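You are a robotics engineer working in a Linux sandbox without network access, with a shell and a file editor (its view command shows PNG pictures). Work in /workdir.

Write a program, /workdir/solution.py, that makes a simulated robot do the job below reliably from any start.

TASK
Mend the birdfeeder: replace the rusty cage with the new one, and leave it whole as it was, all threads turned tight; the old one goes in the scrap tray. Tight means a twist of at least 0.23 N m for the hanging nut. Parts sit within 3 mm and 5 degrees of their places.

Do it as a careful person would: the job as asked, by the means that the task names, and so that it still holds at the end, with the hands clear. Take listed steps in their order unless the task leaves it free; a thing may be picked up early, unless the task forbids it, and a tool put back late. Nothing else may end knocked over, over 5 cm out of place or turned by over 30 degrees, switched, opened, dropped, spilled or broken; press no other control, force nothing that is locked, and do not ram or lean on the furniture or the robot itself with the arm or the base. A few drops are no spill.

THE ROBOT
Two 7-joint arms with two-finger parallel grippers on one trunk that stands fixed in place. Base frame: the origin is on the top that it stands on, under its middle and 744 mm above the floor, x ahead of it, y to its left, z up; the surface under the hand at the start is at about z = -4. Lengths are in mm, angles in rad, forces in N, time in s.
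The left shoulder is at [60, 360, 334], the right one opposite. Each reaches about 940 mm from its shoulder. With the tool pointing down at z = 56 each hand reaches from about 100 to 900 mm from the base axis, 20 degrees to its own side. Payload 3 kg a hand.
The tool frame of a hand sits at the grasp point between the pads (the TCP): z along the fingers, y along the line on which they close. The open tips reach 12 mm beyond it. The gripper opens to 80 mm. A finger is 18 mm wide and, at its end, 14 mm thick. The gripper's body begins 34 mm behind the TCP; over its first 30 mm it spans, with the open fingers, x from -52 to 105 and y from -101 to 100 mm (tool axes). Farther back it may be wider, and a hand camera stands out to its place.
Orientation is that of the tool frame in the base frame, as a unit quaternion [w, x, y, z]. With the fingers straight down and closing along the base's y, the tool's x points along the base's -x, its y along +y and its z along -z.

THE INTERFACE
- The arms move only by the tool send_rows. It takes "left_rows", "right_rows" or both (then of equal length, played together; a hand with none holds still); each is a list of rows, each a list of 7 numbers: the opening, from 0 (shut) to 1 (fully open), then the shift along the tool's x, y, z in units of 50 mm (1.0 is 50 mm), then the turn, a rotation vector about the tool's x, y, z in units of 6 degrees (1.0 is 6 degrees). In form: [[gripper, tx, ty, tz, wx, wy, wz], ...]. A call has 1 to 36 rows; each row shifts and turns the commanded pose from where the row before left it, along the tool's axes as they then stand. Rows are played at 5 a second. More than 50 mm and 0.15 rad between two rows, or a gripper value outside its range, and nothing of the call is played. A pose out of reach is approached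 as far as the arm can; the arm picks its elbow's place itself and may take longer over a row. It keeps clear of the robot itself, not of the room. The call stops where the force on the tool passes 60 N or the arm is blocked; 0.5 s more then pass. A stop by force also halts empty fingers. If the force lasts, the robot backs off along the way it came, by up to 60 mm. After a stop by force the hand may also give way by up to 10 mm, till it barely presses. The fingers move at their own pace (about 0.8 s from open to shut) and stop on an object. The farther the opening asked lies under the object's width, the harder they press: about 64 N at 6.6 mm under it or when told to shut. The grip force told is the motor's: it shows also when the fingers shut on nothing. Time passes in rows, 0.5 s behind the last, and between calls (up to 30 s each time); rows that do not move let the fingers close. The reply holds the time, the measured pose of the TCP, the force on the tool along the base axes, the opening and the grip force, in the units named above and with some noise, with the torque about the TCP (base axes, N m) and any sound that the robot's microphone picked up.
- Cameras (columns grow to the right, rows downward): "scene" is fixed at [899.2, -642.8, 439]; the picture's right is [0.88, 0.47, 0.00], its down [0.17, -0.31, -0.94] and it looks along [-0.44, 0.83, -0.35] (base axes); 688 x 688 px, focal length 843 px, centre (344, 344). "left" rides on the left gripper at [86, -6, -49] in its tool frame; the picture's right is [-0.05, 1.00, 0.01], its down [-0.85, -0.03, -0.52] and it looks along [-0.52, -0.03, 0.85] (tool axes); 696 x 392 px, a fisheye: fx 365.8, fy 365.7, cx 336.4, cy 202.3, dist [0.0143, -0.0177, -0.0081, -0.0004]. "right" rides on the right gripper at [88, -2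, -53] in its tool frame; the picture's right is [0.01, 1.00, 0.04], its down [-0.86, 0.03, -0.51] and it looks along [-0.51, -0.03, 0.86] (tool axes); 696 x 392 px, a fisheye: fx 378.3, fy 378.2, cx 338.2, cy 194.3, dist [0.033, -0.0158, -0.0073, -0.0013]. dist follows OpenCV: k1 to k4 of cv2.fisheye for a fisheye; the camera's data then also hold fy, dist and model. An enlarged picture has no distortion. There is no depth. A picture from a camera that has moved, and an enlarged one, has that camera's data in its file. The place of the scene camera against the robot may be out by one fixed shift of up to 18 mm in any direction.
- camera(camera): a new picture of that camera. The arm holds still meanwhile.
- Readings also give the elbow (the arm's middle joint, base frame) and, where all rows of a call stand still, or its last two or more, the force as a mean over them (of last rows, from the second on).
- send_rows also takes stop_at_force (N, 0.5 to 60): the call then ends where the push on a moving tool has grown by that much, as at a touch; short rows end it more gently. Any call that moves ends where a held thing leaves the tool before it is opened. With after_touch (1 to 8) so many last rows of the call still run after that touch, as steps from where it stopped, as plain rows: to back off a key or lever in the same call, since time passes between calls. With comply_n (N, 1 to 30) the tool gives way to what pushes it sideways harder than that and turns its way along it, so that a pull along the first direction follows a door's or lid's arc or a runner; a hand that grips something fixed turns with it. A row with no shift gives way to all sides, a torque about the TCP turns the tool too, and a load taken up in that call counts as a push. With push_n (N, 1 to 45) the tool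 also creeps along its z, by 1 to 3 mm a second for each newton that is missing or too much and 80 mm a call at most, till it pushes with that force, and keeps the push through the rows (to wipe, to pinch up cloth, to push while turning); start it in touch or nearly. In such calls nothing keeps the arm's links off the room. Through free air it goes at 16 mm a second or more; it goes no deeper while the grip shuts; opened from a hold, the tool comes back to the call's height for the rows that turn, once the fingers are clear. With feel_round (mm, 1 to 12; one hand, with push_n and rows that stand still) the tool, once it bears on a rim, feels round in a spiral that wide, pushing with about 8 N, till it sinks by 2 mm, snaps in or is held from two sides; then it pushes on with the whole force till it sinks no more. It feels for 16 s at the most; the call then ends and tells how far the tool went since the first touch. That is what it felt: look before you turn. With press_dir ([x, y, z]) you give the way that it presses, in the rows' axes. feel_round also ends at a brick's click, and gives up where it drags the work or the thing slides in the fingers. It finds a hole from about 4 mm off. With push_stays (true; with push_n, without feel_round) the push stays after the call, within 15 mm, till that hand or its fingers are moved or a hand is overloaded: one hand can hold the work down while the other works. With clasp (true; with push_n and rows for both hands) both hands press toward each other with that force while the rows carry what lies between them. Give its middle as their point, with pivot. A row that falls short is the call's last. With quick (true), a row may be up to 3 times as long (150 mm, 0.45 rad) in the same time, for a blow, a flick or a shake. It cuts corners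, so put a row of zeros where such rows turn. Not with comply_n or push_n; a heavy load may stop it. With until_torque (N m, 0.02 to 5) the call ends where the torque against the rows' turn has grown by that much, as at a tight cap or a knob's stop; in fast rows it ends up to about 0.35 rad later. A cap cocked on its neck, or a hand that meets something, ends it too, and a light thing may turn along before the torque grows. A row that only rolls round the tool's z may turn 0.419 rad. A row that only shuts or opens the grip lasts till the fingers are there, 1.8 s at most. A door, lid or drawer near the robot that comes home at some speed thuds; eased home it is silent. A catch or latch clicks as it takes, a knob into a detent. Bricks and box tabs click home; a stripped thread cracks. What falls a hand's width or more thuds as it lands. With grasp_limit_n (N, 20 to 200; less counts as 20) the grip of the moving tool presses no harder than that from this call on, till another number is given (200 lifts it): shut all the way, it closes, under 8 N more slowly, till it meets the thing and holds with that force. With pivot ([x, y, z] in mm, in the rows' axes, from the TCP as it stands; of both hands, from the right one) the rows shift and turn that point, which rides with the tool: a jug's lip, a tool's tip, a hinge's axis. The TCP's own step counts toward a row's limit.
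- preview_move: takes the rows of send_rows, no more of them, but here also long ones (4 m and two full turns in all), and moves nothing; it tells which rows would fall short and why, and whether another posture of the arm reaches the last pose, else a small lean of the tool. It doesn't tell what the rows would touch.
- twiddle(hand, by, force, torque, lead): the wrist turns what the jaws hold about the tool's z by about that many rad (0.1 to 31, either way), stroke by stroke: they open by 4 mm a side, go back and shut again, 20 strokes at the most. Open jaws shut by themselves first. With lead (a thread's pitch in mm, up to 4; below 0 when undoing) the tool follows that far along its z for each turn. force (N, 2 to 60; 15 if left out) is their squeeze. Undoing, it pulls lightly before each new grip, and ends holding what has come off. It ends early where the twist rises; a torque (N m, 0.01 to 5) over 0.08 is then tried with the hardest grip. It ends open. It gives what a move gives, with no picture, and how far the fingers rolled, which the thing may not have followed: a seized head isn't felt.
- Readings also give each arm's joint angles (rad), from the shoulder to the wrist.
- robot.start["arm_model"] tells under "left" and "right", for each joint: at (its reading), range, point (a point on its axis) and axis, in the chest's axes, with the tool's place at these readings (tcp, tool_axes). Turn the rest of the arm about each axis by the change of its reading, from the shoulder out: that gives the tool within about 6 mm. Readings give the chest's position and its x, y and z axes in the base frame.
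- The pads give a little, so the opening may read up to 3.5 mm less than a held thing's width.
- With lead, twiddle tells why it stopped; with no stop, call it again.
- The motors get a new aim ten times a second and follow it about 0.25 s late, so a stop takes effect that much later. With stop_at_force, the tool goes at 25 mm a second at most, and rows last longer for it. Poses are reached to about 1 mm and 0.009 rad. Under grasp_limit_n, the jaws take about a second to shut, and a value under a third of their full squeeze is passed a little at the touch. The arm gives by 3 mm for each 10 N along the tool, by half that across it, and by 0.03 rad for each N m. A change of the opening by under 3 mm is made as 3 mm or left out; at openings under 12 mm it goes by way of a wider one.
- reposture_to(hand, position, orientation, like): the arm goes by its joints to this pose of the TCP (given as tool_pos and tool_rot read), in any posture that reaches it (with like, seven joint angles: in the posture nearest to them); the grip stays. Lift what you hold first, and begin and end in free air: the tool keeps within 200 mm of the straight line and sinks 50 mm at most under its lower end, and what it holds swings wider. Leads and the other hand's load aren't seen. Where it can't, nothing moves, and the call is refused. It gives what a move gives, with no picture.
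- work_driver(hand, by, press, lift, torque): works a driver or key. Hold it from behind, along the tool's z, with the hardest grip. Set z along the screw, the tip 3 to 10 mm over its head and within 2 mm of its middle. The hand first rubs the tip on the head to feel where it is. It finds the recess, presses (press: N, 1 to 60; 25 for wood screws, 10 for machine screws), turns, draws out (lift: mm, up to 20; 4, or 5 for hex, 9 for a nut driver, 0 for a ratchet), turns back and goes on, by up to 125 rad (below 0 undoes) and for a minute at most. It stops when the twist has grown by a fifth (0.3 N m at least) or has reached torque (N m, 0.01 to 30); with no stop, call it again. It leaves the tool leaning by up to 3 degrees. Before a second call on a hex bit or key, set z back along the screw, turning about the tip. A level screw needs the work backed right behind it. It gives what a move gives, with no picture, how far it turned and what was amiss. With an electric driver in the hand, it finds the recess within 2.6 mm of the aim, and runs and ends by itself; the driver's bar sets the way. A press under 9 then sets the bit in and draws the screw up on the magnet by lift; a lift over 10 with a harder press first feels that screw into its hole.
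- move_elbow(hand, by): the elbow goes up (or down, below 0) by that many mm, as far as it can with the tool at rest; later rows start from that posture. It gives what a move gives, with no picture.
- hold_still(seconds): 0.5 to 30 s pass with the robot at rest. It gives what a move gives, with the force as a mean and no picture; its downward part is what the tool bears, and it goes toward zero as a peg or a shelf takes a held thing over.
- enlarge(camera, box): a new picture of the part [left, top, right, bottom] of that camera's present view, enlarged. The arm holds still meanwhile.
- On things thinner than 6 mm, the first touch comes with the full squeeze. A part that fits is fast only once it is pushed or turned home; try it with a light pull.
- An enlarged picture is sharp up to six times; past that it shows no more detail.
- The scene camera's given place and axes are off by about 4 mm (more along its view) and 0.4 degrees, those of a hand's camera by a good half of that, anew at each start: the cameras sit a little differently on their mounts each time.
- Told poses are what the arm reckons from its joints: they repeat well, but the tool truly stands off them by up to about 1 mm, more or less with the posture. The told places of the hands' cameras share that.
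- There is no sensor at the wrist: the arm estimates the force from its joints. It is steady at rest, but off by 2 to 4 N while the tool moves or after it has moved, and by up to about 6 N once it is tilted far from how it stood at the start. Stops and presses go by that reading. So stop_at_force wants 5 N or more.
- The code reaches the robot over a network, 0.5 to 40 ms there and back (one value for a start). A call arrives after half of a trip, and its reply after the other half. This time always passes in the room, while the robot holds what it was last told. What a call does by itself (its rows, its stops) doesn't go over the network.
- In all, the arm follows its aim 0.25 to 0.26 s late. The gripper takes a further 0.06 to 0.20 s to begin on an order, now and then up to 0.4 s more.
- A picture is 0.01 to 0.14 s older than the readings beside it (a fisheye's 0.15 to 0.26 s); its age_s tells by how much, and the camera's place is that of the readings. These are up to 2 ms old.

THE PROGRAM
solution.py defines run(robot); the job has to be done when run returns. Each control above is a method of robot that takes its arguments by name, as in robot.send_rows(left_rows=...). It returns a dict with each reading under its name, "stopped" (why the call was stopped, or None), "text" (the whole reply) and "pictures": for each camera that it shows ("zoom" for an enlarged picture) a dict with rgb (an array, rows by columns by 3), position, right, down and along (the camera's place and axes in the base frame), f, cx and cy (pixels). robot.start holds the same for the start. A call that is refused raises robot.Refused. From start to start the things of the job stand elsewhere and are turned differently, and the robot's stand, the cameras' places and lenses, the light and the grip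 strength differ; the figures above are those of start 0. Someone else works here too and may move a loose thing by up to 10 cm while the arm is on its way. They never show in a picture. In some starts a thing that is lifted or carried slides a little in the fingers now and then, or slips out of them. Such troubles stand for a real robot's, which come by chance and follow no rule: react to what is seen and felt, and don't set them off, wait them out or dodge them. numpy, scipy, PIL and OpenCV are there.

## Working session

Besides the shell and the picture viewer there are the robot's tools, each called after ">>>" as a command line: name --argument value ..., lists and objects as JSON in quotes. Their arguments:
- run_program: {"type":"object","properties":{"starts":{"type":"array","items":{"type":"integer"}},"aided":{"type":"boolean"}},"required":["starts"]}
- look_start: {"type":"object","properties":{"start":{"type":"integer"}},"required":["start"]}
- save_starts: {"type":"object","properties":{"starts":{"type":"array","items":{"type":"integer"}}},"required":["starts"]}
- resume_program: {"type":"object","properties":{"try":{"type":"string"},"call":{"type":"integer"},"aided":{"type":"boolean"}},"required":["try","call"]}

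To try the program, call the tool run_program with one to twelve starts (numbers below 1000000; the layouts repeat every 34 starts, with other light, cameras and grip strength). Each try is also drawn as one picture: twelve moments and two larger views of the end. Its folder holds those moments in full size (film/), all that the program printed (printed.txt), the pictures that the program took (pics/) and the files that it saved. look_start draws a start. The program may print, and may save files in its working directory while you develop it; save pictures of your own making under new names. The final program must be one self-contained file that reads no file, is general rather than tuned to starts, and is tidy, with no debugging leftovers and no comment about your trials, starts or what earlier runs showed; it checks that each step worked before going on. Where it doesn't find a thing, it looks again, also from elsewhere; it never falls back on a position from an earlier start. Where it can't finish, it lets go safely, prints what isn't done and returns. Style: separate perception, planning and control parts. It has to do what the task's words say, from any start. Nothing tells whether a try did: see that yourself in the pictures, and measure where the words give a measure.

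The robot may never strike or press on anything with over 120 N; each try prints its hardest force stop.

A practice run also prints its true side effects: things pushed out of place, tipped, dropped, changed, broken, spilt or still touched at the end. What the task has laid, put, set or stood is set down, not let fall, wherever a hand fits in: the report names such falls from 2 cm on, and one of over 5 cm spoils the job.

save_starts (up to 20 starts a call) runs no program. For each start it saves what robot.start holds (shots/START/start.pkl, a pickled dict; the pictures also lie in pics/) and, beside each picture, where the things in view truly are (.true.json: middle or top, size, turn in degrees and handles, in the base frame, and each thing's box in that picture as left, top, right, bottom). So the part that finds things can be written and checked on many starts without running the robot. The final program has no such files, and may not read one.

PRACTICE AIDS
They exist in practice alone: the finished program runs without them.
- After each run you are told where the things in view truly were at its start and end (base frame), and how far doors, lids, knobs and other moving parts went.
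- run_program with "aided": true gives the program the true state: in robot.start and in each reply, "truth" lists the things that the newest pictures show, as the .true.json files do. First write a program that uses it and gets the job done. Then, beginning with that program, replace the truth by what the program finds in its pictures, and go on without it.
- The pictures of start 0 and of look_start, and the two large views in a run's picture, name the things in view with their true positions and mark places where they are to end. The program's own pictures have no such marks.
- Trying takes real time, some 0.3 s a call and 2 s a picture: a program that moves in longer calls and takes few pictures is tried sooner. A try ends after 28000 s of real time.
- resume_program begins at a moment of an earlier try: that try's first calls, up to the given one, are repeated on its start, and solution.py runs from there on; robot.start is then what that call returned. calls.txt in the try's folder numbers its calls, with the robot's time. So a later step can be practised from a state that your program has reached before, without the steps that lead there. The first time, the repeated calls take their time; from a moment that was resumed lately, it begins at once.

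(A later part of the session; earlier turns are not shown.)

```bash
cd /workdir && cat src/c_scene.py src/d_plan.py
```

```text
CELL = 4.0
GRID = np.dstack(np.meshgrid(np.arange(120, 860, CELL), np.arange(-560, 660, CELL), [0.0], indexing="ij"))


def from_above(view, image, height):
    """An image of a view, laid out on the grid of a level plane."""
    return sample(image.astype(np.float32), view.project(GRID + height * UP))


def grid_distance(point):
    return np.hypot(GRID[..., 0] - point[0], GRID[..., 1] - point[1])


def disc(radius):
    return cv2.getStructuringElement(cv2.MORPH_ELLIPSE, (2 * int(round(radius / CELL)) + 1,) * 2)


def sweep(views, shape, rest, scale, region, count=3):
    """The best matching places on the grid for a part that rests like `rest`, with their scores."""
    cells = GRID[region] + rest.p
    body = scale * skin(shape, 24) @ rest.R.T
    tint = sum(sample(view.colour(shape.colour), view.project(cells[:, None] + body)).mean(1) for view in views)
    cells = cells[np.argsort(-tint)[:min(int((tint > 0.3).sum()), 6000)]]
    scores = np.zeros(len(cells))
    tiles = (cells[:, :2] // 70) @ [1000, 1]
    for tile in np.unique(tiles):
        places = cells[tiles == tile]
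        for view in views:
            lines = outline(shape, Pose(places.mean(0), rest.R), scale, view)
            scores[tiles == tile] += match(view, shape, lines, places, rest.R, scale, 2.0)
    best = []
    while len(best) < count and scores.max(initial=0) > 0:
        best.append((scores.max(), Pose(cells[scores.argmax()], rest.R)))
        scores[np.linalg.norm(cells - cells[scores.argmax()], axis=1) < 25] = 0
    return best


def find_feeder(views, shape):
    """The best fit of the feeder when neither its size nor the board's height is known."""
    fits = []
    for _, pose in sweep(views, shape, upright([0, 0, 0]), 1.0, np.ones(GRID.shape[:2], bool), 1):
        for scale in np.linspace(0.88, 1.12, 7):
            fits.append(fit_part(views, shape, pose, scale, likely(6, 8), scale_spread=0.02))
    return max(fits, key=lambda fit: fit.quality, default=None)


def likely_places(views, shape, scale, floor, region):
    """Points where wide views suggest the part, standing or lying; the likeliest first."""
    turns = [tipped(0)] + [tipped(np.pi / 2, direction) for direction in np.arange(4) * np.pi / 4]
    guesses = [guess for axes in turns
               for guess in sweep(views, shape, shape.resting(scale, axes, floor * UP), scale, region)]
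    places = []
    for _, pose in sorted(guesses, key=lambda guess: -guess[0]):
        middle = pose.along(scale * shape.height / 2)
        if all(apart(middle, place) > shape.radius + 15 for place in places):
            places.append(at_height(middle, floor))
    return places


def find_tumbled(view, shape, scale, place):
    """The best fit, in a close-up, of a part that rests in any way near a place; or None."""
    guesses = []
    for lean, count in ((0, 1), (0.35, 5), (0.7, 8), (1.15, 10), (1.57, 12), (2.0, 10), (2.5, 8), (np.pi, 1)):
        if not (shape.reversible and lean > 1.6):
            turns = [tipped(lean, direction, spin) for direction in np.arange(count) * 2 * np.pi / count
                     for spin in ((0, 1.05, 2.1) if shape.ring else (0,))]
            found = [guess for axes in turns for guess in sweep(
                [view], shape, shape.resting(scale, axes, place[2] * UP), scale, grid_distance(place) < 45, 1)]
            guesses += sorted(found, key=lambda guess: -guess[0])[:2]
    fits = [fit_part([view], shape, pose, scale, likely(4, 5, 0.15 if pose.lean > 0.1 else 0, 0.3))
            for _, pose in guesses]
    return max(fits, key=lambda fit: fit.evidence * (1.03 if fit.pose.lean < 0.01 else 1), default=None)


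def calibrate(sightings):
    """A hand camera's offset (tool axes), a factor for the scale, and the places of the marks.

    `sightings` holds, for each mark, views from several hand poses and where they put it.
    """
    count = len(sightings)
    rows, sums = [], []
    for index, seen in enumerate(sightings):
        for view, mark in seen:
            ray = mark - view.pose.p
            trust = np.eye(3) - 0.7 * np.outer(unit(ray), unit(ray))
            rows.append(trust @ np.column_stack([-view.hand[0].R, -ray, np.kron(np.eye(count)[index], np.eye(3))]))
            sums.append(trust @ view.pose.p)
    rows, sums = np.vstack(rows), np.hstack(sums)
    weights = np.ones(len(sums))
    for _ in range(8):
        solution = np.linalg.lstsq(rows * weights[:, None], sums * weights, rcond=None)[0]
        misses = np.linalg.norm((rows @ solution - sums).reshape(-1, 3), axis=1)
        weights = np.repeat(1 / np.hypot(1, misses / 0.7), 3)
    return solution[:3], solution[3], solution[4:].reshape(-1, 3), float(np.median(misses))


def find_tray(views, floor):
    """The corners of the scrap tray's rim, or None."""
    red, seen = 0, 0
    for view in views:
        mask = np.uint8(from_above(view, view.colour("red"), floor + TRAY_HEIGHT) > 0.5)
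        shown = from_above(view, np.ones(view.size[::-1]), floor + TRAY_HEIGHT) > 0.99
        red, seen = red + mask * shown, seen + shown
    mask = cv2.morphologyEx(np.uint8((red >= seen) & (red > 0)), cv2.MORPH_CLOSE, disc(12))
    blobs = cv2.findContours(mask, cv2.RETR_EXTERNAL, cv2.CHAIN_APPROX_NONE)[0]
    for blob in sorted(blobs, key=cv2.contourArea, reverse=True):
        box = cv2.minAreaRect(GRID[blob[:, 0, 1], blob[:, 0, 0], :2].astype(np.float32))
        if 85 < min(box[1]) < 170 and 130 < max(box[1]) < 230:
            return np.column_stack([cv2.boxPoints(box), np.full(4, floor + TRAY_HEIGHT)])
    return None


def bare_board(views, floor, feeder):
    """The cells that show the smooth, plain board which the feeder stands on."""
    near = (grid_distance(feeder) > 95) & (grid_distance(feeder) < 170)
    bare = np.zeros(near.shape, bool)
    for view in views:
        tone = cv2.GaussianBlur(view.tone, (0, 0), 0.9)
        grey = tone.mean(2)
        slope = np.hypot(cv2.Sobel(grey, cv2.CV_32F, 1, 0), cv2.Sobel(grey, cv2.CV_32F, 0, 1)) / 8
        slope = from_above(view, cv2.dilate(slope, np.ones((3, 3))), floor)
        hue = from_above(view, -np.diff(tone, axis=2), floor)
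        grain = np.percentile(slope[slope > 0], 10)
        plain = (slope > 0) & (slope < 0.008 + 1.6 * grain) & (hue.sum(2) > 0.1)
        if (plain & near).sum() > 100:
            plain &= np.abs(hue - np.median(hue[plain & near], axis=0)).max(2) < 0.075
            bare |= ndimage.binary_opening(plain, disc(8))
    labels = ndimage.label(ndimage.binary_opening(bare, disc(14)))[0]
    beside = [label for label in np.unique(labels[near]) if label and (labels == label).sum() > 1000]
    return ndimage.binary_closing(np.isin(labels, beside), disc(12))

# ======================================================================================
# Planning: grips, viewpoints, ways and parking places
# ======================================================================================

# The rod stands out of a part by more than the fingers' length, so the hand leans aside.
GRIP_TILT = np.pi / 4
GRIP_AZIMUTHS = {"right": np.radians([125, 105, 145, 85, 165]), "left": np.radians([220, 200, 240, 180, 260])}
STROKE_SPAN = np.radians([160, 340])      # the right wrist turns the nut between these azimuths
STRANGE_HEIGHT = 300.0                    # allowed for anything on the board that is not part of the job
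MARGIN = 12.0


def box_points(low, high, spacing=14.0):
    axes = [np.linspace(a, b, int(np.ceil((b - a) / spacing)) + 1) for a, b in zip(low, high)]
    return np.stack(np.meshgrid(*axes), -1).reshape(-1, 3)


HAND = np.vstack([box_points((-9, -54, -6), (9, 54, FINGER_TIP)),
                  box_points((-12, -68, -22), (12, 68, -22)),
                  box_points((-24, -102, -34), (24, 102, -34)),
                  box_points((-32, -102, -100), (-32, 102, -45)),
                  box_points((-54, -40, -100), (-54, 40, -58)),
                  box_points((-48, -45, -290), (-48, 45, -100)),
                  box_points((40, -50, -34), (108, 50, -34))])
WRIST = -207.0      # where the wrist's joints lie along the tool's z


def arm_points(shoulder, tool):
    """Points under the hand and the forearm."""
    wrist = tool.along(WRIST)
    forearm = box_points((0, -60, 0), (250, 60, 0), 25)
    forearm[:, 2] = 0.3 * np.maximum(forearm[:, 0] - 130, 0) - 75
    return np.vstack([tool.place(HAND), upright(wrist, np.arctan2(*(shoulder - wrist)[1::-1])).place(forearm)])


def between(start, goal, fractions):
    """Tool poses on the way from one to another; the wrist rolls the way that it can."""
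    roll = UP * (goal.azimuth - start.azimuth)
    rest = rotation_vector(start.R.T @ rotation(-roll) @ goal.R)
    return [Pose(start.p + t * (goal.p - start.p), rotation(t * roll) @ start.R @ rotation(t * rest))
            for t in fractions]


def within_reach(shoulder, tool):
    return 300 < np.linalg.norm(tool.along(WRIST) - shoulder) < 770


class Ground:
    """The board: where it is bare, and how high things stand on it, with a margin round them."""

    def __init__(self, floor, bare, heights):
        self.floor, self.bare, self.heights = floor, bare, heights.astype(np.float32)

    @classmethod
    def surveyed(cls, floor, bare, known):
        """Takes whatever covers the board, other than the known things' points, to be tall."""
        board = np.zeros(bare.shape, np.uint8)
        corners = cv2.boxPoints(cv2.minAreaRect(np.argwhere(bare)[:, ::-1].astype(np.int32)))
        cv2.fillConvexPoly(board, np.int32(corners), 1)
        explained = ndimage.binary_dilation(cls(floor, bare, 0 * board).plus(known).heights > 0, disc(20))
        strange = ndimage.binary_opening((board > 0) & ~bare & ~ndimage.binary_fill_holes(explained), disc(36))
        behind = np.logical_or.accumulate(ndimage.binary_dilation(strange, disc(16))[::-1])[::-1]
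        return cls(floor, bare, STRANGE_HEIGHT * (behind & ~bare & ~explained))

    def plus(self, points):
        heights = np.zeros(self.heights.shape, np.float32)
        cells = np.clip(np.round((points - GRID[0, 0])[:, :2] / CELL).astype(int), 0, np.array(heights.shape) - 1)
        np.maximum.at(heights, tuple(cells.T), np.maximum(points[:, 2] - self.floor, 5))
        return Ground(self.floor, self.bare, np.maximum(self.heights, cv2.dilate(heights, disc(MARGIN))))

    def headroom(self, points):
        return points[..., 2] - self.floor - sample(self.heights, (points - GRID[0, 0])[..., 1::-1] / CELL)

    def cruise_height(self, start, goal, points):
        """The TCP's height at which these points, in tool axes, pass over everything on the way."""
        return 20 - min(self.headroom(Pose(at_height(pose.p, 0), pose.R).place(points)).min()
                        for pose in between(start, goal, np.linspace(0, 1, 16)))

    def room(self, radius):
        """For each cell, how far a part of that radius could be shifted from it and still stand well."""
        return np.minimum(CELL * ndimage.distance_transform_edt(self.heights == 0) - radius,
                          CELL * ndimage.distance_transform_edt(self.bare) - min(radius + 8, 50))


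def grip_pose(shape, pose, scale, axes):
    return Pose(pose.along(scale * shape.hold) - PAD_MIDDLE * axes[:, 2], axes)


def stroke_azimuth(nut, wanted):
    """The azimuth nearest to the wanted one at which the pads lie flat on the nut's eye."""
    return (nut.yaw - wanted + np.pi / 2) % np.pi + wanted - np.pi / 2


def grip_choices(shape, pose=None):
    """(side, tool axes) with which an upright part can be held, the handiest first."""
    if shape.ring:
        azimuths = [np.pi, 1.25 * np.pi, 1.5 * np.pi] if pose is None else [stroke_azimuth(pose, np.radians(235))]
        return [("right", tool_axes(azimuth)) for azimuth in azimuths]
    return [(side, tool_axes(azimuth, GRIP_TILT)) for side in GRIP_AZIMUTHS for azimuth in GRIP_AZIMUTHS[side]]


def choose_grip(ground, shoulders, shape, pose, scale):
    """The side, of those given, and the tool axes that hold a part there with the most room for the hand."""
    def cost(choice):
        side, axes = choice
        tool = grip_pose(shape, pose, scale, axes)
        crowding = np.sum(ground.headroom(arm_points(shoulders[side], tool)) < 2)
        return (1e6 * (not within_reach(shoulders[side], tool)) + 30 * crowding
                + apart(shoulders[side], pose.p) + 60 * abs(tool.azimuth - GRIP_AZIMUTHS[side][0]))
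    return min((choice for choice in grip_choices(shape, pose) if choice[0] in shoulders), key=cost)


@dataclass
class Spot:
    point: np.ndarray
    side: str
    axes: np.ndarray


def parking_spots(ground, shoulders, shape, scale, feeder):
    """Places where a part can be set down and taken up again, the best first, well apart."""
    room = ground.room(scale * shape.radius)
    cost = grid_distance(feeder) - 6 * np.minimum(room, 30) + 2 * np.maximum(feeder[0] - 120 - GRID[..., 0], 0)
    cost[room < 0] = np.inf
    while np.isfinite(cost.min()):
        point = GRID[np.unravel_index(cost.argmin(), cost.shape)] + ground.floor * UP
        cost[grid_distance(point) < 12] = np.inf
        for side, axes in grip_choices(shape):
            tool = grip_pose(shape, upright(point), scale, axes)
            if (side == ("left" if point[1] > feeder[1] else "right") and within_reach(shoulders[side], tool)
                    and ground.headroom(arm_points(shoulders[side], tool)).min() > 0):
                yield Spot(point, side, axes)
                cost[grid_distance(point) < 50] = np.inf
                break


def plan_parking(ground, shoulders, shapes, scale, feeder):
    """A spot for the first of the parts that leaves room for the others, or None."""
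    for spot in islice(parking_spots(ground, shoulders, shapes[0], scale, feeder), 10):
        filled = ground.plus(spot.point + shapes[0].hull(scale))
        if len(shapes) == 1 or plan_parking(filled, shoulders, shapes[1:], scale, feeder):
            return spot
    return None


def placing_pose(axes, hold, point):
    """The tool pose nearest to these axes that stands the held part upright on the point."""
    axes = swing((axes @ hold.R)[:, 2], UP) @ axes
    return Pose(point - axes @ hold.p, axes)


def threading_azimuth(eye, target):
    """An azimuth that leaves the wrist half a turn and lets that eye see in between the fingers."""
    azimuths = np.radians(np.arange(300, 415, 5))
    across = np.abs(np.sin(azimuths - np.arctan2(*(eye - target)[1::-1])))
    return azimuths[np.argmin(np.abs(across - 0.5) + 0.1 * np.abs(azimuths - STROKE_SPAN[1]))]
```

```bash
cd /workdir && cat src/e_control.py; cat dev/mk.sh dev/ed.py dev/harness.py
```

```text
# ======================================================================================
# Control: arms, grippers and cameras
# ======================================================================================

SAG = 0.13      # mm per N by which a pushing tool drifts away from its shoulder


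class Link:
    """Passes calls to the robot and keeps the newest readings."""

    def __init__(self, robot):
        self.robot, self.readings = robot, dict(robot.start)

    def call(self, name, **arguments):
        try:
            reply = getattr(self.robot, name)(**arguments)
        except self.robot.Refused as refusal:
            raise Trouble(f"the robot refused {name}: {refusal}") from refusal
        self.readings.update(reply)
        return reply


class Arm:
    def __init__(self, link, side):
        self.link, self.side = link, side
        start = link.robot.start
        self.shoulder = np.add(start["chest position"], start["arm_model"][side]["point"][0])
        self.optics = start["pictures"][side]
        self.mount = self.tool.inverse() @ Lens(self.optics).pose
        self.camera_offset = np.zeros(3)
        self.opening = 1.0
        self.held = None      # the part in the fingers
        self.hold = None      # its pose in tool axes

    def read(self, name):
        return np.array(self.link.readings[f"{self.side}_{name}"], float)

    @property
    def tool(self):
        return Pose(self.read("tool_pos"), Rotation.from_quat(np.roll(self.read("tool_rot"), -1)).as_matrix())

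    @property
    def width(self):
        return float(self.read("grip_width"))

    def row(self, shift=(0, 0, 0), turn=(0, 0, 0)):
        return [float(v) for v in (self.opening, *np.divide(shift, 50), *np.degrees(turn) / 6)]

    def rows_to(self, goal, step):
        start = self.tool
        path = between(start, goal, np.linspace(0, 1, 9))
        turn = 8 * max(np.linalg.norm(rotation_vector(a.R.T @ b.R)) for a, b in zip(path, path[1:]))
        count = int(max(np.linalg.norm(goal.p - start.p) / step, turn / 0.14)) + 1
        path = between(start, goal, np.linspace(0, 1, count + 1))
        steps = [a.inverse() @ b for a, b in zip(path, path[1:])]
        return [self.row(step.p, rotation_vector(step.R)) for step in steps]

    def roll_rows(self, angle, step=0.4):
        count = int(abs(angle) / step) + 1
        return [self.row(turn=UP * angle / count)] * count

    def play(self, rows, **options):
        """Plays rows; returns why they were stopped, or None."""
        for first in range(0, len(rows), 36):
            reply = self.link.call("send_rows", **{f"{self.side}_rows": rows[first:first + 36]}, **options)
            if self.held and self.width < 3:
                part, self.held = self.held, None
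                raise Trouble(f"the {part.name} has left the fingers")
            if reply["stopped"]:
                return reply["stopped"]
        return None

    def move(self, goal, step=40.0):
        """A straight move through free air."""
        stopped = self.play(self.rows_to(goal, step))
        if stopped and self.held:
            self.play([self.row()] * 4)
        if stopped or np.linalg.norm(self.tool.p - goal.p) > 5:
            raise Trouble(f"the {self.side} hand did not get to {goal.p.round()}: {stopped or 'it fell short'}")

    def feel_to(self, goal, step=5.0, force=10.0):
        """A slow move that ends at a touch; tells whether there was one."""
        stopped = self.play(self.rows_to(goal, step), stop_at_force=force)
        if stopped and self.held:
            self.play([self.row()] * 2)
        return bool(stopped)

    def rise_to(self, height, step=40.0):
        if height > self.tool.p[2] + 2:
            self.move(Pose(at_height(self.tool.p, height), self.tool.R), step)

    def jaws(self, opening):
        if opening != self.opening:
            self.opening, self.held = opening, None
            self.play([self.row()] * 2)

    @contextmanager
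    def pressing(self, force):
        """Bears down on what is gripped without dragging it sideways, and eases off afterwards."""
        shift = -SAG * force * unit(at_height(self.tool.p - self.shoulder, 0))
        count = 1 + int(force / 20)
        try:
            self.play([self.row(shift @ self.tool.R / count)] * count + [self.row()] * count, push_n=force)
            yield
        finally:
            self.play([self.row(-shift @ self.tool.R / count)] * count + [self.row()] * (count + 3), push_n=1)

    def view(self, reply):
        return View(next(iter(reply["pictures"].values())), self.tool.R @ self.camera_offset, (self.tool, self.width))

    def picture(self):
        self.play([self.row()])
        return self.view(self.link.call("camera", camera=self.side))

    def close_up(self, points, margin):
        """An enlarged picture of the points and a margin (mm) round them."""
        self.play([self.row()])
        lens = Lens(self.optics, self.tool @ self.mount.moved(self.camera_offset))
        return self.view(self.link.call("enlarge", camera=self.side, box=lens.box_round(points, margin)))


class SceneCamera:
    """The fixed camera. Its place is known only roughly, so it is aligned on a part before use."""

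    def __init__(self, link):
        self.link, self.optics, self.offset = link, link.robot.start["pictures"]["scene"], np.zeros(3)

    def close_up(self, points, margin, arm):
        box = Lens(self.optics).box_round(points - self.offset, margin)
        reply = self.link.call("enlarge", camera="scene", box=box)
        return View(reply["pictures"]["zoom"], self.offset, (arm.tool, arm.width))
cd /workdir; python3 - "$@" <<'P'
import glob,sys
parts=[open(f).read().strip('\n') for f in sorted(glob.glob('src/[a-z]_*.py'))+sys.argv[1:]]
open('solution.py','w').write('\n\n\n'.join(parts)+'\n')
P
python3 -c "import solution" && wc -l solution.py
def sub(f,a,b):
    f=f if '/' in f else {'a':'src/a_model.py','b':'src/b_fit.py','c':'src/c_scene.py','d':'src/d_plan.py','e':'src/e_control.py','f':'src/f_job.py'}[f]
    s=open(f).read(); assert s.count(a)==1,(f,a,s.count(a)); open(f,'w').write(s.replace(a,b))
def cut(f,a,b,new):
    """Replace from a up to (not including) b; b None = end."""
    f=f if '/' in f else {'a':'src/a_model.py','b':'src/b_fit.py','c':'src/c_scene.py','d':'src/d_plan.py','e':'src/e_control.py','f':'src/f_job.py'}[f]
    s=open(f).read(); assert s.count(a)==1,(f,a,s.count(a)); i=s.index(a); j=len(s) if b is None else s.index(b,i)
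    open(f,'w').write(s[:i]+new+s[j:])

# ---- development harness (logging only) ----
import pickle, traceback, builtins, time as _time
np.set_printoptions(precision=1, suppress=True, linewidth=200)
_S = dict(n=0, t=0.0, T={}, fits=0)
def log(*a):
    with open('log.txt', 'a') as f: builtins.print(f"[{_S['n']} {_S['t']:.0f}]", *a, file=f)
def _dump(x):
    with open('notes.pkl', 'ab') as f: pickle.dump(x, f)
_NAMES = {'feeder': 'feeder base', 'rod': 'feeder base', 'collar': 'green collar', 'hood': 'green hood'}
_call = Link.call
def _c(self, name, **kw):
    _S['n'] += 1
    r = _call(self, name, **kw); _S['t'] = self.readings['time']
    if r.get('pictures'):
        t = r.get('truth') or []; t = t['things'] if isinstance(t, dict) else t
        for x in t:
            o = _S['T'].get(x['name'])
            if o and 'centre' in x and apart(o['centre'], x['centre']) > 4: log('   truth', x['name'], o['centre'], '->', x['centre'], 'tilt', x['tilt'])
            _S['T'][x['name']] = x
        for p in r['pictures'].values(): p['call'] = _S['n']; p['T'] = dict(_S['T'])
    else:
        side = 'left' if 'left_rows' in kw else 'right'; R = self.readings
        opts = {k: v for k, v in kw.items() if 'rows' not in k}
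        with open('moves.txt', 'a') as f:
            builtins.print(_S['n'], _S['t'], side, len(kw.get(side + '_rows', [])), opts, *[list(np.round(R[f'{side}_{k}'], 2).tolist()) for k in ('tool_pos', 'wrist_force', 'wrist_torque')], R[side + '_grip_width'], R[side + '_grip_force'], r['stopped'], file=f)
        extra = [l for l in r['text'].split('\n') if l and not l.startswith(('left', 'right', 'chest', 'time', 'done', 'played')) and 'as much as was asked' not in l]
        if extra: log('   text', extra)
    return r
Link.call = _c
_fit = fit_part
def fit_part(views, shape, guess, scale, spread, scale_spread=0.0):
    F = _fit(views, shape, guess, scale, spread, scale_spread); _S['fits'] += 1
    t = views[-1].data.get('T', {}).get(_NAMES.get(shape.name, shape.name)); e = ''
    if t:
        c = F.pose.along(F.scale * (BASE.height if shape.name == 'feeder' else shape.height) / 2)
        e = f"err {c - t['centre']} tilt {t['tilt']}" + (f" yaw {(np.degrees(F.pose.yaw) - t['yaw'] + 90) % 180 - 90:.0f} by {views[-1].data['T']['feeder base']['yaw']}" if shape.ring else '')
    log(f"   fit{_S['fits']} {shape.name} v{len(views)} {F.pose.p} lean {np.degrees(F.pose.lean):.1f} q {F.quality:.2f} {e}")
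    _dump(dict(i=_S['fits'], shape=dict(shape.__dict__), guess=(guess.p, guess.R), pose=(F.pose.p, F.pose.R), scale=F.scale, q=F.quality, spread=spread,
               views=[dict(data={k: x for k, x in v.data.items() if k != 'rgb'}, eye=v.pose.p, hand=(v.hand[0].p, v.hand[0].R, v.hand[1])) for v in views]))
    return F
def _wrap(owner, name):
    f = getattr(owner, name) if owner else globals()[name]
    def g(*a, **k):
        if owner: log('>', name, *[x.name for x in a if isinstance(x, Shape)])
        try: r = f(*a, **k)
        except Trouble as e:
            log('!', name, repr(e)); raise
        if isinstance(r, (float, np.floating)): log('<', name, round(float(r), 2))
        elif isinstance(r, Spot): log('<', name, r.point, r.side)
        elif name == 'calibrate': log('<', name, r[0], round(r[1], 4), r[2].ravel(), round(r[3], 2), _S['T'].get('feeder base'))
        return r
    if owner: setattr(owner, name, g)
    else: globals()[name] = g
for _n in ('survey', 'calibrate_cameras'): _wrap(Workbench, _n)
for _n, _f in list(vars(Job).items()):
    if callable(_f) and not _n.startswith('_') and _n not in ('release_eye', 'steps_left', 'lift_clear', 'free_hands', 'pick_loose'): _wrap(Job, _n)
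for _n in ('calibrate', 'plan_parking'): _wrap(None, _n)
_run = run
def run(robot):
    try: _run(robot)
    except Exception:
        log(traceback.format_exc()); builtins.print('FAILED', traceback.format_exc()[-200:])
    log('END cpu', round(_time.process_time()))
```

```bash
cd /workdir && sed -n 1,330p src/f_job.py
```

```text
# ======================================================================================
# The job
# ======================================================================================

AS_FOUND = (BASE, OLD_CAGE, COLLAR, HOOD, NUT)
MENDED = (BASE, NEW_CAGE, COLLAR, HOOD, NUT)
TIGHT = 0.23
GOOD_FIT = 0.45
MOST_TROUBLES = 4
LOOK_DOWN = tool_axes(np.pi, 0.58)
OVERVIEWS = [{"left": (540, 290, 410), "right": (540, -130, 410)},
             {"left": (640, 150, 400), "right": (600, -300, 400)},
             {"left": (560, 420, 400), "right": (450, -20, 400)}]
ASIDE = {"left": (520, 450, 410), "right": (520, -330, 410)}


class Workbench:
    """What is known of the things on the board, and the looks that keep it up to date."""

    def __init__(self, robot):
        link = Link(robot)
        self.arms = {side: Arm(link, side) for side in ("left", "right")}
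        self.scene, self.calibrated = SceneCamera(link), False
        self.shoulders = {side: arm.shoulder for side, arm in self.arms.items()}
        self.stack = list(AS_FOUND)      # the parts that are together
        self.poses = {}
        self.scale = self.floor = self.tray = self.board = None

    def known_points(self, without=()):
        points = [pose.place(part.hull(self.scale)) for part, pose in self.poses.items() if part not in without]
        if self.tray is not None:
            points += [np.linspace(a, b, 14) for a, b in zip(np.linspace(*self.tray[:2], 14),
                                                             np.linspace(*self.tray[:1:-1], 14))]
        return np.vstack(points)

    def ground(self, without=()):
        return self.board.plus(self.known_points(without))

    @property
    def rod_tip(self):
        return at_height(self.poses[BASE].p, self.floor + self.scale * BASE.height)

    @property
    def tray_middle(self):
        return at_height(self.tray.mean(0), self.floor + TRAY_FLOOR)

    def seat(self, part):
        return at_height(self.poses[BASE].p, self.floor + self.scale * part.seat)

    def note(self, part, pose):
        if part in self.stack:
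            for other in self.stack:
                old = self.poses[other]
                self.poses[other] = Pose(at_height(pose.p, old.p[2]), old.R)
        self.poses[part] = pose

    def note_feeder(self, point, scale):
        self.floor, self.scale = point[2], scale
        for part in self.stack:
            self.poses[part] = upright(point + scale * part.seat * UP)

    def travel(self, arm, goal, come_down=True):
        """Goes up, across over everything, and down."""
        points = np.vstack([HAND, arm.hold.place(arm.held.hull(self.scale))]) if arm.held else HAND
        height = self.ground().cruise_height(arm.tool, goal, points) if self.board else goal.p[2]
        if apart(arm.tool.p, goal.p) < 15:
            height = min(height, max(arm.tool.p[2], goal.p[2]))
        arm.rise_to(height)
        arm.move(Pose(at_height(goal.p, max(height, goal.p[2])), goal.R))
        if come_down and height > goal.p[2] + 0.5:
            arm.move(goal, 25)

    def take_arm(self, side):
        """That arm, with the other one out of its way."""
        for other, arm in self.arms.items():
            if other != side and apart(arm.tool.p, ASIDE[other]) > 10:
                self.travel(arm, Pose(np.array(ASIDE[other], float), LOOK_DOWN))
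        return self.arms[side]

    def overview(self, places):
        for side, arm in sorted(self.arms.items(), key=lambda item: -apart(item[1].tool.p, ASIDE[item[0]])):
            self.travel(arm, Pose(np.array(places[side], float), LOOK_DOWN))
        return [arm.picture() for arm in self.arms.values()]

    def survey(self):
        """Finds everything anew, from further places if need be."""
        views = []
        for places in OVERVIEWS:
            views += self.overview(places)
            missing = self.find_things(views)
            if not missing:
                return
        raise Trouble(f"the {missing} is not to be seen")

    def find_things(self, views):
        """Updates the places from these views; returns the name of a thing that they don't show."""
        if not self.poses:
            fit = find_feeder(views, FEEDER)
            if fit is None or fit.quality < GOOD_FIT:
                return FEEDER.name
            self.note_feeder(fit.pose.p, fit.scale)
        else:
            shape = FEEDER if HOOD in self.stack else BASE.among(self.stack)
            pose = self.find_again(views, shape, self.poses[BASE], grid_distance(self.poses[BASE].p) < 200)
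            if pose is None:
                return FEEDER.name
            self.note(BASE, pose)
        self.tray = find_tray(views, self.floor)
        if self.tray is None:
            return "scrap tray"
        bare = bare_board(views, self.floor, self.poses[BASE].p)
        if not bare.any():
            return "board"
        region = ndimage.binary_dilation(bare, disc(80)) & (grid_distance(self.poses[BASE].p) > 30)
        for part in (NEW_CAGE, OLD_CAGE, HOOD, COLLAR, NUT):
            if part not in self.stack and all(arm.held is not part for arm in self.arms.values()):
                pose = self.find_again(views, part, self.poses.get(part), region)
                if pose is None:
                    return part.name
                self.poses[part] = pose
        self.board = Ground.surveyed(self.floor, bare, self.known_points())
        return None

    def find_again(self, views, shape, last, region):
        if last is not None:
            fit = fit_part(views, shape, last, self.scale, likely(3, 2, yaw=0.1))
            if fit.quality > GOOD_FIT and apart(fit.pose.p, last.p) < 8:
                return last
        rests = [upright(self.floor * UP, yaw) for yaw in (np.arange(4) * np.pi / 4 if shape.ring else [0])]
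        fit = find_part(views, shape, rests, self.scale, region)
        return fit.pose if fit and fit.quality > GOOD_FIT else None

    def grip_for(self, part, pose, sides=("left", "right")):
        """The side and tool axes with which to hold a part in that pose."""
        ground = self.ground(without=[part, *self.stack] if apart(pose.p, self.rod_tip) < 10 else [part])
        return choose_grip(ground, {side: self.shoulders[side] for side in sides}, part, pose, self.scale)

    def in_tray(self, part):
        middle = self.poses[part].along(self.scale * part.height / 2)
        return cv2.pointPolygonTest(np.float32(self.tray[:, :2]), tuple(middle[:2]), True) > 15

    def look_at(self, arm, part, spread):
        """The pose of a part from a close-up of where it should be."""
        guess = self.poses[part]
        view = arm.close_up(guess.place(part.hull(self.scale)), 12)
        fit = fit_part([view], part.among(self.stack) if part in self.stack else part, guess, self.scale, spread)
        if fit.quality < GOOD_FIT:
            raise Trouble(f"the {part.name} is not where it should be")
        return fit.pose

    def measure(self, arm, part, spread):
        """Looks at a part and notes its place."""
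        pose = self.look_at(arm, part, spread)
        self.note(part, Pose(pose.p, swing(pose.R[:, 2], self.poses[part].R[:, 2]) @ pose.R))
        return pose

    def sight(self, arm, part, axes):
        """Goes over a part with open fingers and measures its pose."""
        top = self.poses[part].along(self.scale * part.height)
        self.travel(arm, Pose(top + UP * (25 + 40 * np.hypot(*axes[:2, 2])), axes))
        return self.measure(arm, part, likely(5, 3, yaw=0.8 if part.ring else 0))

    def measure_rod_tip(self, arm):
        """Notes where the rod stands out of the hood, which has some play round it."""
        self.measure(arm, HOOD, likely(5, 2))
        view = arm.close_up(self.rod_tip[None], 15)
        fit = fit_part([view], ROD.among(self.stack), upright(self.seat(BASE)), self.scale, likely(1.5))
        if fit.quality < 0.3:
            raise Trouble("the rod's tip does not show")
        self.poses[BASE] = fit.pose

    def side_view(self, arm, points):
        """The scene camera's close-up of points just over the hood, or None if it can't see the hood."""
        hood = self.poses[HOOD]
        view = self.scene.close_up(hood.place(HOOD.hull(self.scale)), 40, arm)
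        sideways = np.vstack([12 * view.pose.R[:, :2], np.zeros((3, 2))])
        fit = fit_part([view], HOOD.among(self.stack), hood, self.scale, sideways)
        if fit.quality < GOOD_FIT:
            return None
        self.scene.offset = self.scene.offset + hood.p - fit.pose.p
        return self.scene.close_up(points, 10, arm)

    def calibrate_cameras(self):
        """Measures the parts' size and how the cameras sit, by looking at the feeder from all sides."""
        arm = self.take_arm("right")
        azimuth = GRIP_AZIMUTHS["right"][0]
        top = self.sight(arm, NUT, tool_axes(azimuth, GRIP_TILT)).along(self.scale * NUT.height)
        brim = replace(HOOD, rims=HOOD.rims[:1], walls=()).among(self.stack)
        looks = [(azimuth, GRIP_TILT, -70), (azimuth, GRIP_TILT, 70)]
        looks += [(angle, 0, 0) for angle in np.linspace(*STROKE_SPAN, 3)]
        sightings = {HOOD: [], NUT: []}
        for angle, tilt, aside in looks:
            axes = tool_axes(angle, tilt)
            self.travel(arm, Pose(top + 30 * UP + aside * axes[:, 1], axes))
            for part, shape in ((HOOD, brim), (NUT, NUT)):
                view = arm.close_up(self.poses[part].place(part.hull(self.scale)), 14)
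                fit = fit_part([view], shape, self.poses[part], self.scale, likely(6, 4, yaw=0.1))
                if fit.quality > GOOD_FIT:
                    sightings[part].append((view, fit.pose.p))
        if min(map(len, sightings.values())) < 4:
            raise Trouble("the feeder is not where it was")
        offset, factor, (hood, nut), miss = calibrate(sightings.values())
        if miss > 1.0:
            raise Trouble("the views of the feeder do not agree")
        arm.camera_offset = arm.camera_offset + offset
        nut = Pose(nut, self.poses[NUT].R)
        self.note_feeder(hood - factor * self.scale * HOOD.seat * UP, factor * self.scale)
        self.poses[NUT] = nut
        arm = self.take_arm("left")
        axes = tool_axes(GRIP_AZIMUTHS["left"][0], GRIP_TILT)
        self.travel(arm, Pose(top + 40 * UP, axes))
        fit = fit_part([arm.close_up(self.poses[HOOD].place(HOOD.hull(self.scale)), 10)],
                       brim, self.poses[HOOD], self.scale, likely(4, 4))
        if fit.quality < GOOD_FIT or np.linalg.norm(fit.pose.p - hood) > 12:
            raise Trouble("the feeder is not where it was")
        arm.camera_offset = arm.camera_offset + (hood - fit.pose.p) @ axes
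        self.calibrated = True


class Job:
    def __init__(self, robot):
        self.bench = Workbench(robot)
        self.thread_length = None      # how far the nut rose till it was free
        self.nut_tight = False

    # Carrying parts

    def pick(self, part, side, axes):
        """Takes a part and lifts it clear; returns the arm."""
        bench, scale = self.bench, self.bench.scale
        arm = bench.take_arm(side)
        arm.jaws(min(1.0, (scale * part.waist + 28) / 80))
        pose = bench.sight(arm, part, axes)
        if part.ring:
            axes = tool_axes(stroke_azimuth(pose, arm.tool.azimuth))
        grip = grip_pose(part, pose, scale, axes)
        arm.move(Pose(at_height(grip.p, arm.tool.p[2]), axes))
        if arm.feel_to(grip):
            raise Trouble(f"the hand met something on its way to the {part.name}")
        if apart(bench.look_at(arm, part, likely(2, 0.2, yaw=0.05)).p, pose.p) > 3:
            raise Trouble(f"the {part.name} has been moved")
        arm.jaws(0.0)
        if abs(arm.width - scale * part.waist + 1) > 4:
            raise Trouble(f"the fingers did not close on the {part.name}")
        arm.held, arm.hold = part, arm.tool.inverse() @ bench.poses.pop(part)
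        if part in bench.stack:
            bench.stack.remove(part)
        arm.rise_to(grip.p[2] + 12, 2.5)
        if part is NUT and OLD_CAGE in bench.stack and apart(pose.p, bench.poses[BASE].p) < 10:
            if bench.look_at(arm, HOOD, likely(2, 8, 0.02)).p[2] > bench.seat(HOOD)[2] + 3:
                arm.feel_to(grip, 1.5)
                arm.jaws(0.7)
                bench.stack.append(NUT)
                bench.poses[NUT], self.thread_length = pose, None
                raise Trouble("the hanging nut is still on its thread")
        self.lift_clear(arm)
        return arm

    def lift_clear(self, arm):
        """Lifts the held part off the rod, if it is on it."""
        foot, tip = (arm.tool @ arm.hold).p, self.bench.rod_tip
        if apart(foot, tip) < 20:
            arm.rise_to(arm.tool.p[2] + tip[2] + 15 - foot[2], 12)

    def check_hold(self, arm, from_side):
        """Measures how the part sits in the fingers; tells whether it could."""
        part, scale, guess = arm.held, self.bench.scale, arm.tool @ arm.hold
        points = guess.place(part.hull(scale))
        views = [arm.close_up(points, 10), self.bench.side_view(arm, points) if from_side else None]
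        fits = [fit_part([view for view in views if view], part, guess, scale, likely_in_grip(arm.tool, slide, swivel))
                for slide, swivel in ((1.5, 0.03), (6, 0.03), (6, 0.15))]
        fit = next(fit for fit in fits if fit.quality > max(other.quality for other in fits) - 0.04)
        if fit.quality > GOOD_FIT:
            arm.hold = arm.tool.inverse() @ fit.pose
        return fit.quality > GOOD_FIT

    def lower(self, arm, axes, point, entry):
        """Lowers the held part from the entry height till it bears; returns how far above the point."""
        onto_rod = apart(point, self.bench.rod_tip) < 10
        self.bench.travel(arm, placing_pose(axes, arm.hold, at_height(point, entry + 15)))
        if not self.check_hold(arm, onto_rod and arm.held is NUT) and onto_rod:
            raise Trouble(f"the {arm.held.name} does not show well in the fingers")
        goal = placing_pose(arm.tool.R, arm.hold, point)
        arm.move(goal.moved(UP * (entry - point[2] + 10)), 10)
        if not arm.feel_to(goal.moved(UP * (entry - point[2] - 6)), 1.5, 6) and entry > point[2] + 20:
            arm.feel_to(goal.moved(12 * UP), 4, 8)
        for _ in range(2):
            if arm.tool.p[2] > goal.p[2] + 0.7:
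                arm.feel_to(goal.moved(-6 * UP), 1.0, 6)
        return arm.tool.p[2] - goal.p[2]

    def let_go(self, arm):
        """Opens the fingers, rises and returns the pose that the part has settled in."""
        part = arm.held
        self.bench.poses[part] = upright((arm.tool @ arm.hold).p, (arm.tool @ arm.hold).yaw)
        arm.jaws(min(1.0, (arm.width + 24) / 80))
        arm.rise_to(arm.tool.p[2] + 55, 15)
        return self.bench.measure(arm, part, likely(2, 2, 0.03, 0.1))

    def set_down(self, arm, axes, point):
        if self.lower(arm, axes, point, point[2]) > 6:
            raise Trouble(f"the {arm.held.name} met something above its place")
        self.let_go(arm)

    def free_hands(self):
        """After a step has gone wrong: stands what is still held on the board, and opens the fingers."""
        bench = self.bench
        for arm in bench.arms.values():
            if arm.held:
                self.lift_clear(arm)
                spots = parking_spots(bench.ground(), bench.shoulders, arm.held, bench.scale, bench.poses[BASE].p)
                spot = next((spot for spot in spots if spot.side == arm.side), None)
                if spot is None:
                    raise Trouble(f"there is no room for the {arm.held.name}")
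                self.set_down(arm, spot.axes, spot.point)
            elif arm.opening == 0:
                arm.jaws(1.0)

    # The steps

    def park(self):
        """Takes the top part off the feeder and stands it on the board."""
        bench, part = self.bench, self.bench.stack[-1]
        ground = bench.ground().plus(bench.tray_middle + OLD_CAGE.hull(bench.scale))
        spot = plan_parking(ground, bench.shoulders, bench.stack[:1:-1], bench.scale, bench.poses[BASE].p)
        if spot is None:
            raise Trouble(f"there is no room for the {part.name}")
        self.set_down(self.pick(part, *bench.grip_for(part, bench.poses[part], [spot.side])), spot.axes, spot.point)
```

```bash
cd /workdir && sed -n 330,700p src/f_job.py
```

```text
    def scrap(self):
        """Stands the rusty cage in the middle of the scrap tray."""
        bench = self.bench
        sides = ["right"] if OLD_CAGE in bench.stack else ["left", "right"]
        arm = self.pick(OLD_CAGE, *bench.grip_for(OLD_CAGE, bench.poses[OLD_CAGE], sides))
        _, axes = bench.grip_for(OLD_CAGE, upright(bench.tray_middle), [arm.side])
        self.set_down(arm, axes, bench.tray_middle)

    def put_over_rod(self, arm, axes, seat):
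        """Lowers the held part over the rod to its seat; if it catches, tries a little to each side."""
        entry = self.bench.rod_tip[2] - self.bench.scale * arm.held.section[0][1]
        for offset in ((0, 0, 0), (2, 0, 0), (-2, 0, 0), (0, 2, 0), (0, -2, 0)):
            short = self.lower(arm, axes, seat + offset, entry)
            if short < -4:
                raise Trouble(f"the {arm.held.name} has missed the rod")
            if short < min(2.5, entry - seat[2] - 1.2):
                return
            self.lift_clear(arm)
        raise Trouble(f"the {arm.held.name} does not go down to its seat")

    def leave_on_rod(self, arm, seat):
        part, pose = arm.held, self.let_go(arm)
        if abs(pose.p[2] - seat[2]) > 3 or pose.lean > 0.09:
            raise Trouble(f"the {part.name} does not sit right")
        self.bench.stack.append(part)

    def fit_on(self):
        """Puts the next part on the rod."""
        bench = self.bench
        part = MENDED[len(bench.stack)]
        side, axes = bench.grip_for(part, bench.poses[part])
        _, final_axes = bench.grip_for(part, upright(bench.seat(part)), [side])
        bench.sight(bench.take_arm(side), BASE, final_axes)
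        arm = self.pick(part, side, axes)
        self.put_over_rod(arm, final_axes, bench.seat(part))
        self.leave_on_rod(arm, bench.seat(part))

    def start_nut(self):
        """Sets the nut on the rod's tip and gives it its first half turn."""
        bench = self.bench
        arm = self.pick(NUT, *bench.grip_for(NUT, bench.poses[NUT]))
        axes = tool_axes(threading_azimuth(np.array(bench.scene.optics["position"]), bench.rod_tip))
        bench.travel(arm, placing_pose(axes, arm.hold, bench.rod_tip + 25 * UP))
        bench.measure_rod_tip(arm)
        seat = bench.seat(NUT) + self.thread_length * UP
        self.put_over_rod(arm, axes, seat)
        with arm.pressing(8):
            arm.play(arm.roll_rows(np.pi, 0.3), push_n=8)
        self.leave_on_rod(arm, seat)

    def grip_eye(self, azimuth):
        """Grips the nut's eye with the wrist near that azimuth; returns the nut's height over its seat."""
        bench = self.bench
        arm = bench.take_arm("right")
        arm.jaws(0.55)
        expected = stroke_azimuth(bench.poses[NUT], azimuth)
        if apart(arm.tool.p, bench.poses[NUT].p) < 10:
            arm.rise_to(bench.poses[NUT].p[2] + bench.scale * NUT.height + 25, 20)
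            arm.play(arm.roll_rows(arm.tool.azimuth - expected))
        nut = bench.sight(arm, NUT, tool_axes(expected))
        grip = Pose(nut.along(bench.scale * NUT_SHOULDER + FINGER_TIP + 1), tool_axes(stroke_azimuth(nut, azimuth)))
        if arm.feel_to(grip) and arm.tool.p[2] > grip.p[2] + 3:
            raise Trouble("the hand met something on its way to the nut's eye")
        arm.jaws(0.0)
        if not 2 < arm.width < 9:
            raise Trouble("the fingers did not close on the nut's eye")
        return nut.p[2] - bench.seat(NUT)[2]

    def release_eye(self, arm):
        arm.jaws(0.55)
        self.bench.poses[NUT] = upright(self.bench.poses[NUT].p, arm.tool.azimuth)

    def undo_nut(self):
        """Half a turn at a time, till the nut rises no more. Bearing down keeps the feeder from turning."""
        arm, gaps = self.bench.arms["right"], []
        while len(gaps) < 4 or gaps[-1] < 3 * THREAD_PITCH or gaps[-1] - gaps[-4] > 0.7 * THREAD_PITCH:
            if len(gaps) > 24 or len(gaps) > 6 and gaps[-1] - gaps[-7] < THREAD_PITCH:
                raise Trouble("the hanging nut does not come up its thread")
            gaps.append(self.grip_eye(STROKE_SPAN[0] + 0.9))
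            force = 45 if gaps[-1] < 1.2 else 10
            with arm.pressing(force):
                arm.play(arm.roll_rows(arm.tool.azimuth - STROKE_SPAN[1], 0.2 if force > 10 else 0.4), push_n=force)
            self.release_eye(arm)
        self.thread_length = np.mean(gaps[-2:])

    def tighten_nut(self):
        """Half a turn at a time; near the seat in small steps, till the wrist feels that it is tight."""
        arm, torques = self.bench.arms["right"], []
        for _ in range(26):
            gap = self.grip_eye(STROKE_SPAN[1] - 0.9)
            if gap > 1.7:
                with arm.pressing(10):
                    arm.play(arm.roll_rows(arm.tool.azimuth - STROKE_SPAN[0]), push_n=10)
            else:
                with arm.pressing(45):
                    while arm.tool.azimuth > STROKE_SPAN[0] and not is_tight(torques):
                        arm.play(arm.roll_rows(0.12), push_n=45)
                        torques.append(arm.read("wrist_torque")[2])
            self.release_eye(arm)
            if is_tight(torques):
                self.nut_tight = True
                arm.rise_to(arm.tool.p[2] + 45, 10)
                return
        raise Trouble("the hanging nut does not get tight")

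    def steps_left(self):
        """What is still to be done, in its order: each step in words and as a method."""
        bench, steps = self.bench, []
        if OLD_CAGE in bench.stack:
            if NUT in bench.stack and self.thread_length is None:
                steps.append(("undo the hanging nut", self.undo_nut))
            steps += [(f"take the {part.name} off", self.park) for part in bench.stack[:1:-1]]
        if OLD_CAGE not in bench.poses or not bench.calibrated or not bench.in_tray(OLD_CAGE):
            steps.append(("put the rusty cage in the scrap tray", self.scrap))
        fitted = 1 if OLD_CAGE in bench.stack else len(bench.stack)
        steps += [(f"put the {part.name} on", self.start_nut if part is NUT else self.fit_on) for part in MENDED[fitted:]]
        if not self.nut_tight:
            steps.append(("tighten the hanging nut", self.tighten_nut))
        return steps

    def work(self):
        """Looks, does the next step, and so on till none is left."""
        self.free_hands()
        self.bench.survey()
        while self.steps_left():
            step = self.steps_left()[0][1] if self.bench.calibrated else self.bench.calibrate_cameras
            step()
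            self.bench.survey()


def is_tight(torques):
    """Whether the wrist's noisy readings show a twist well over what the nut needs.

    The first readings, from the freely running nut, give their zero. A weaker twist, at which
    the whole feeder turns along, has to show in more readings.
    """
    zero = np.clip(np.mean(torques[:20]), -0.15, 0.15) if len(torques) >= 20 else 0.1
    return any(len(torques) >= count and np.median(torques[-count:]) - zero > TIGHT + margin
               for count, margin in ((3, 0.3), (9, 0.17), (25, 0.06)))


def run(robot):
    job = Job(robot)
    for _ in range(MOST_TROUBLES):
        try:
            job.work()
            print("The feeder is mended.")
            return
        except Trouble as trouble:
            print(f"Trouble: {trouble}.")
    print("Not done:", "; ".join(words for words, _ in job.steps_left()) or "the last look over the work")
```

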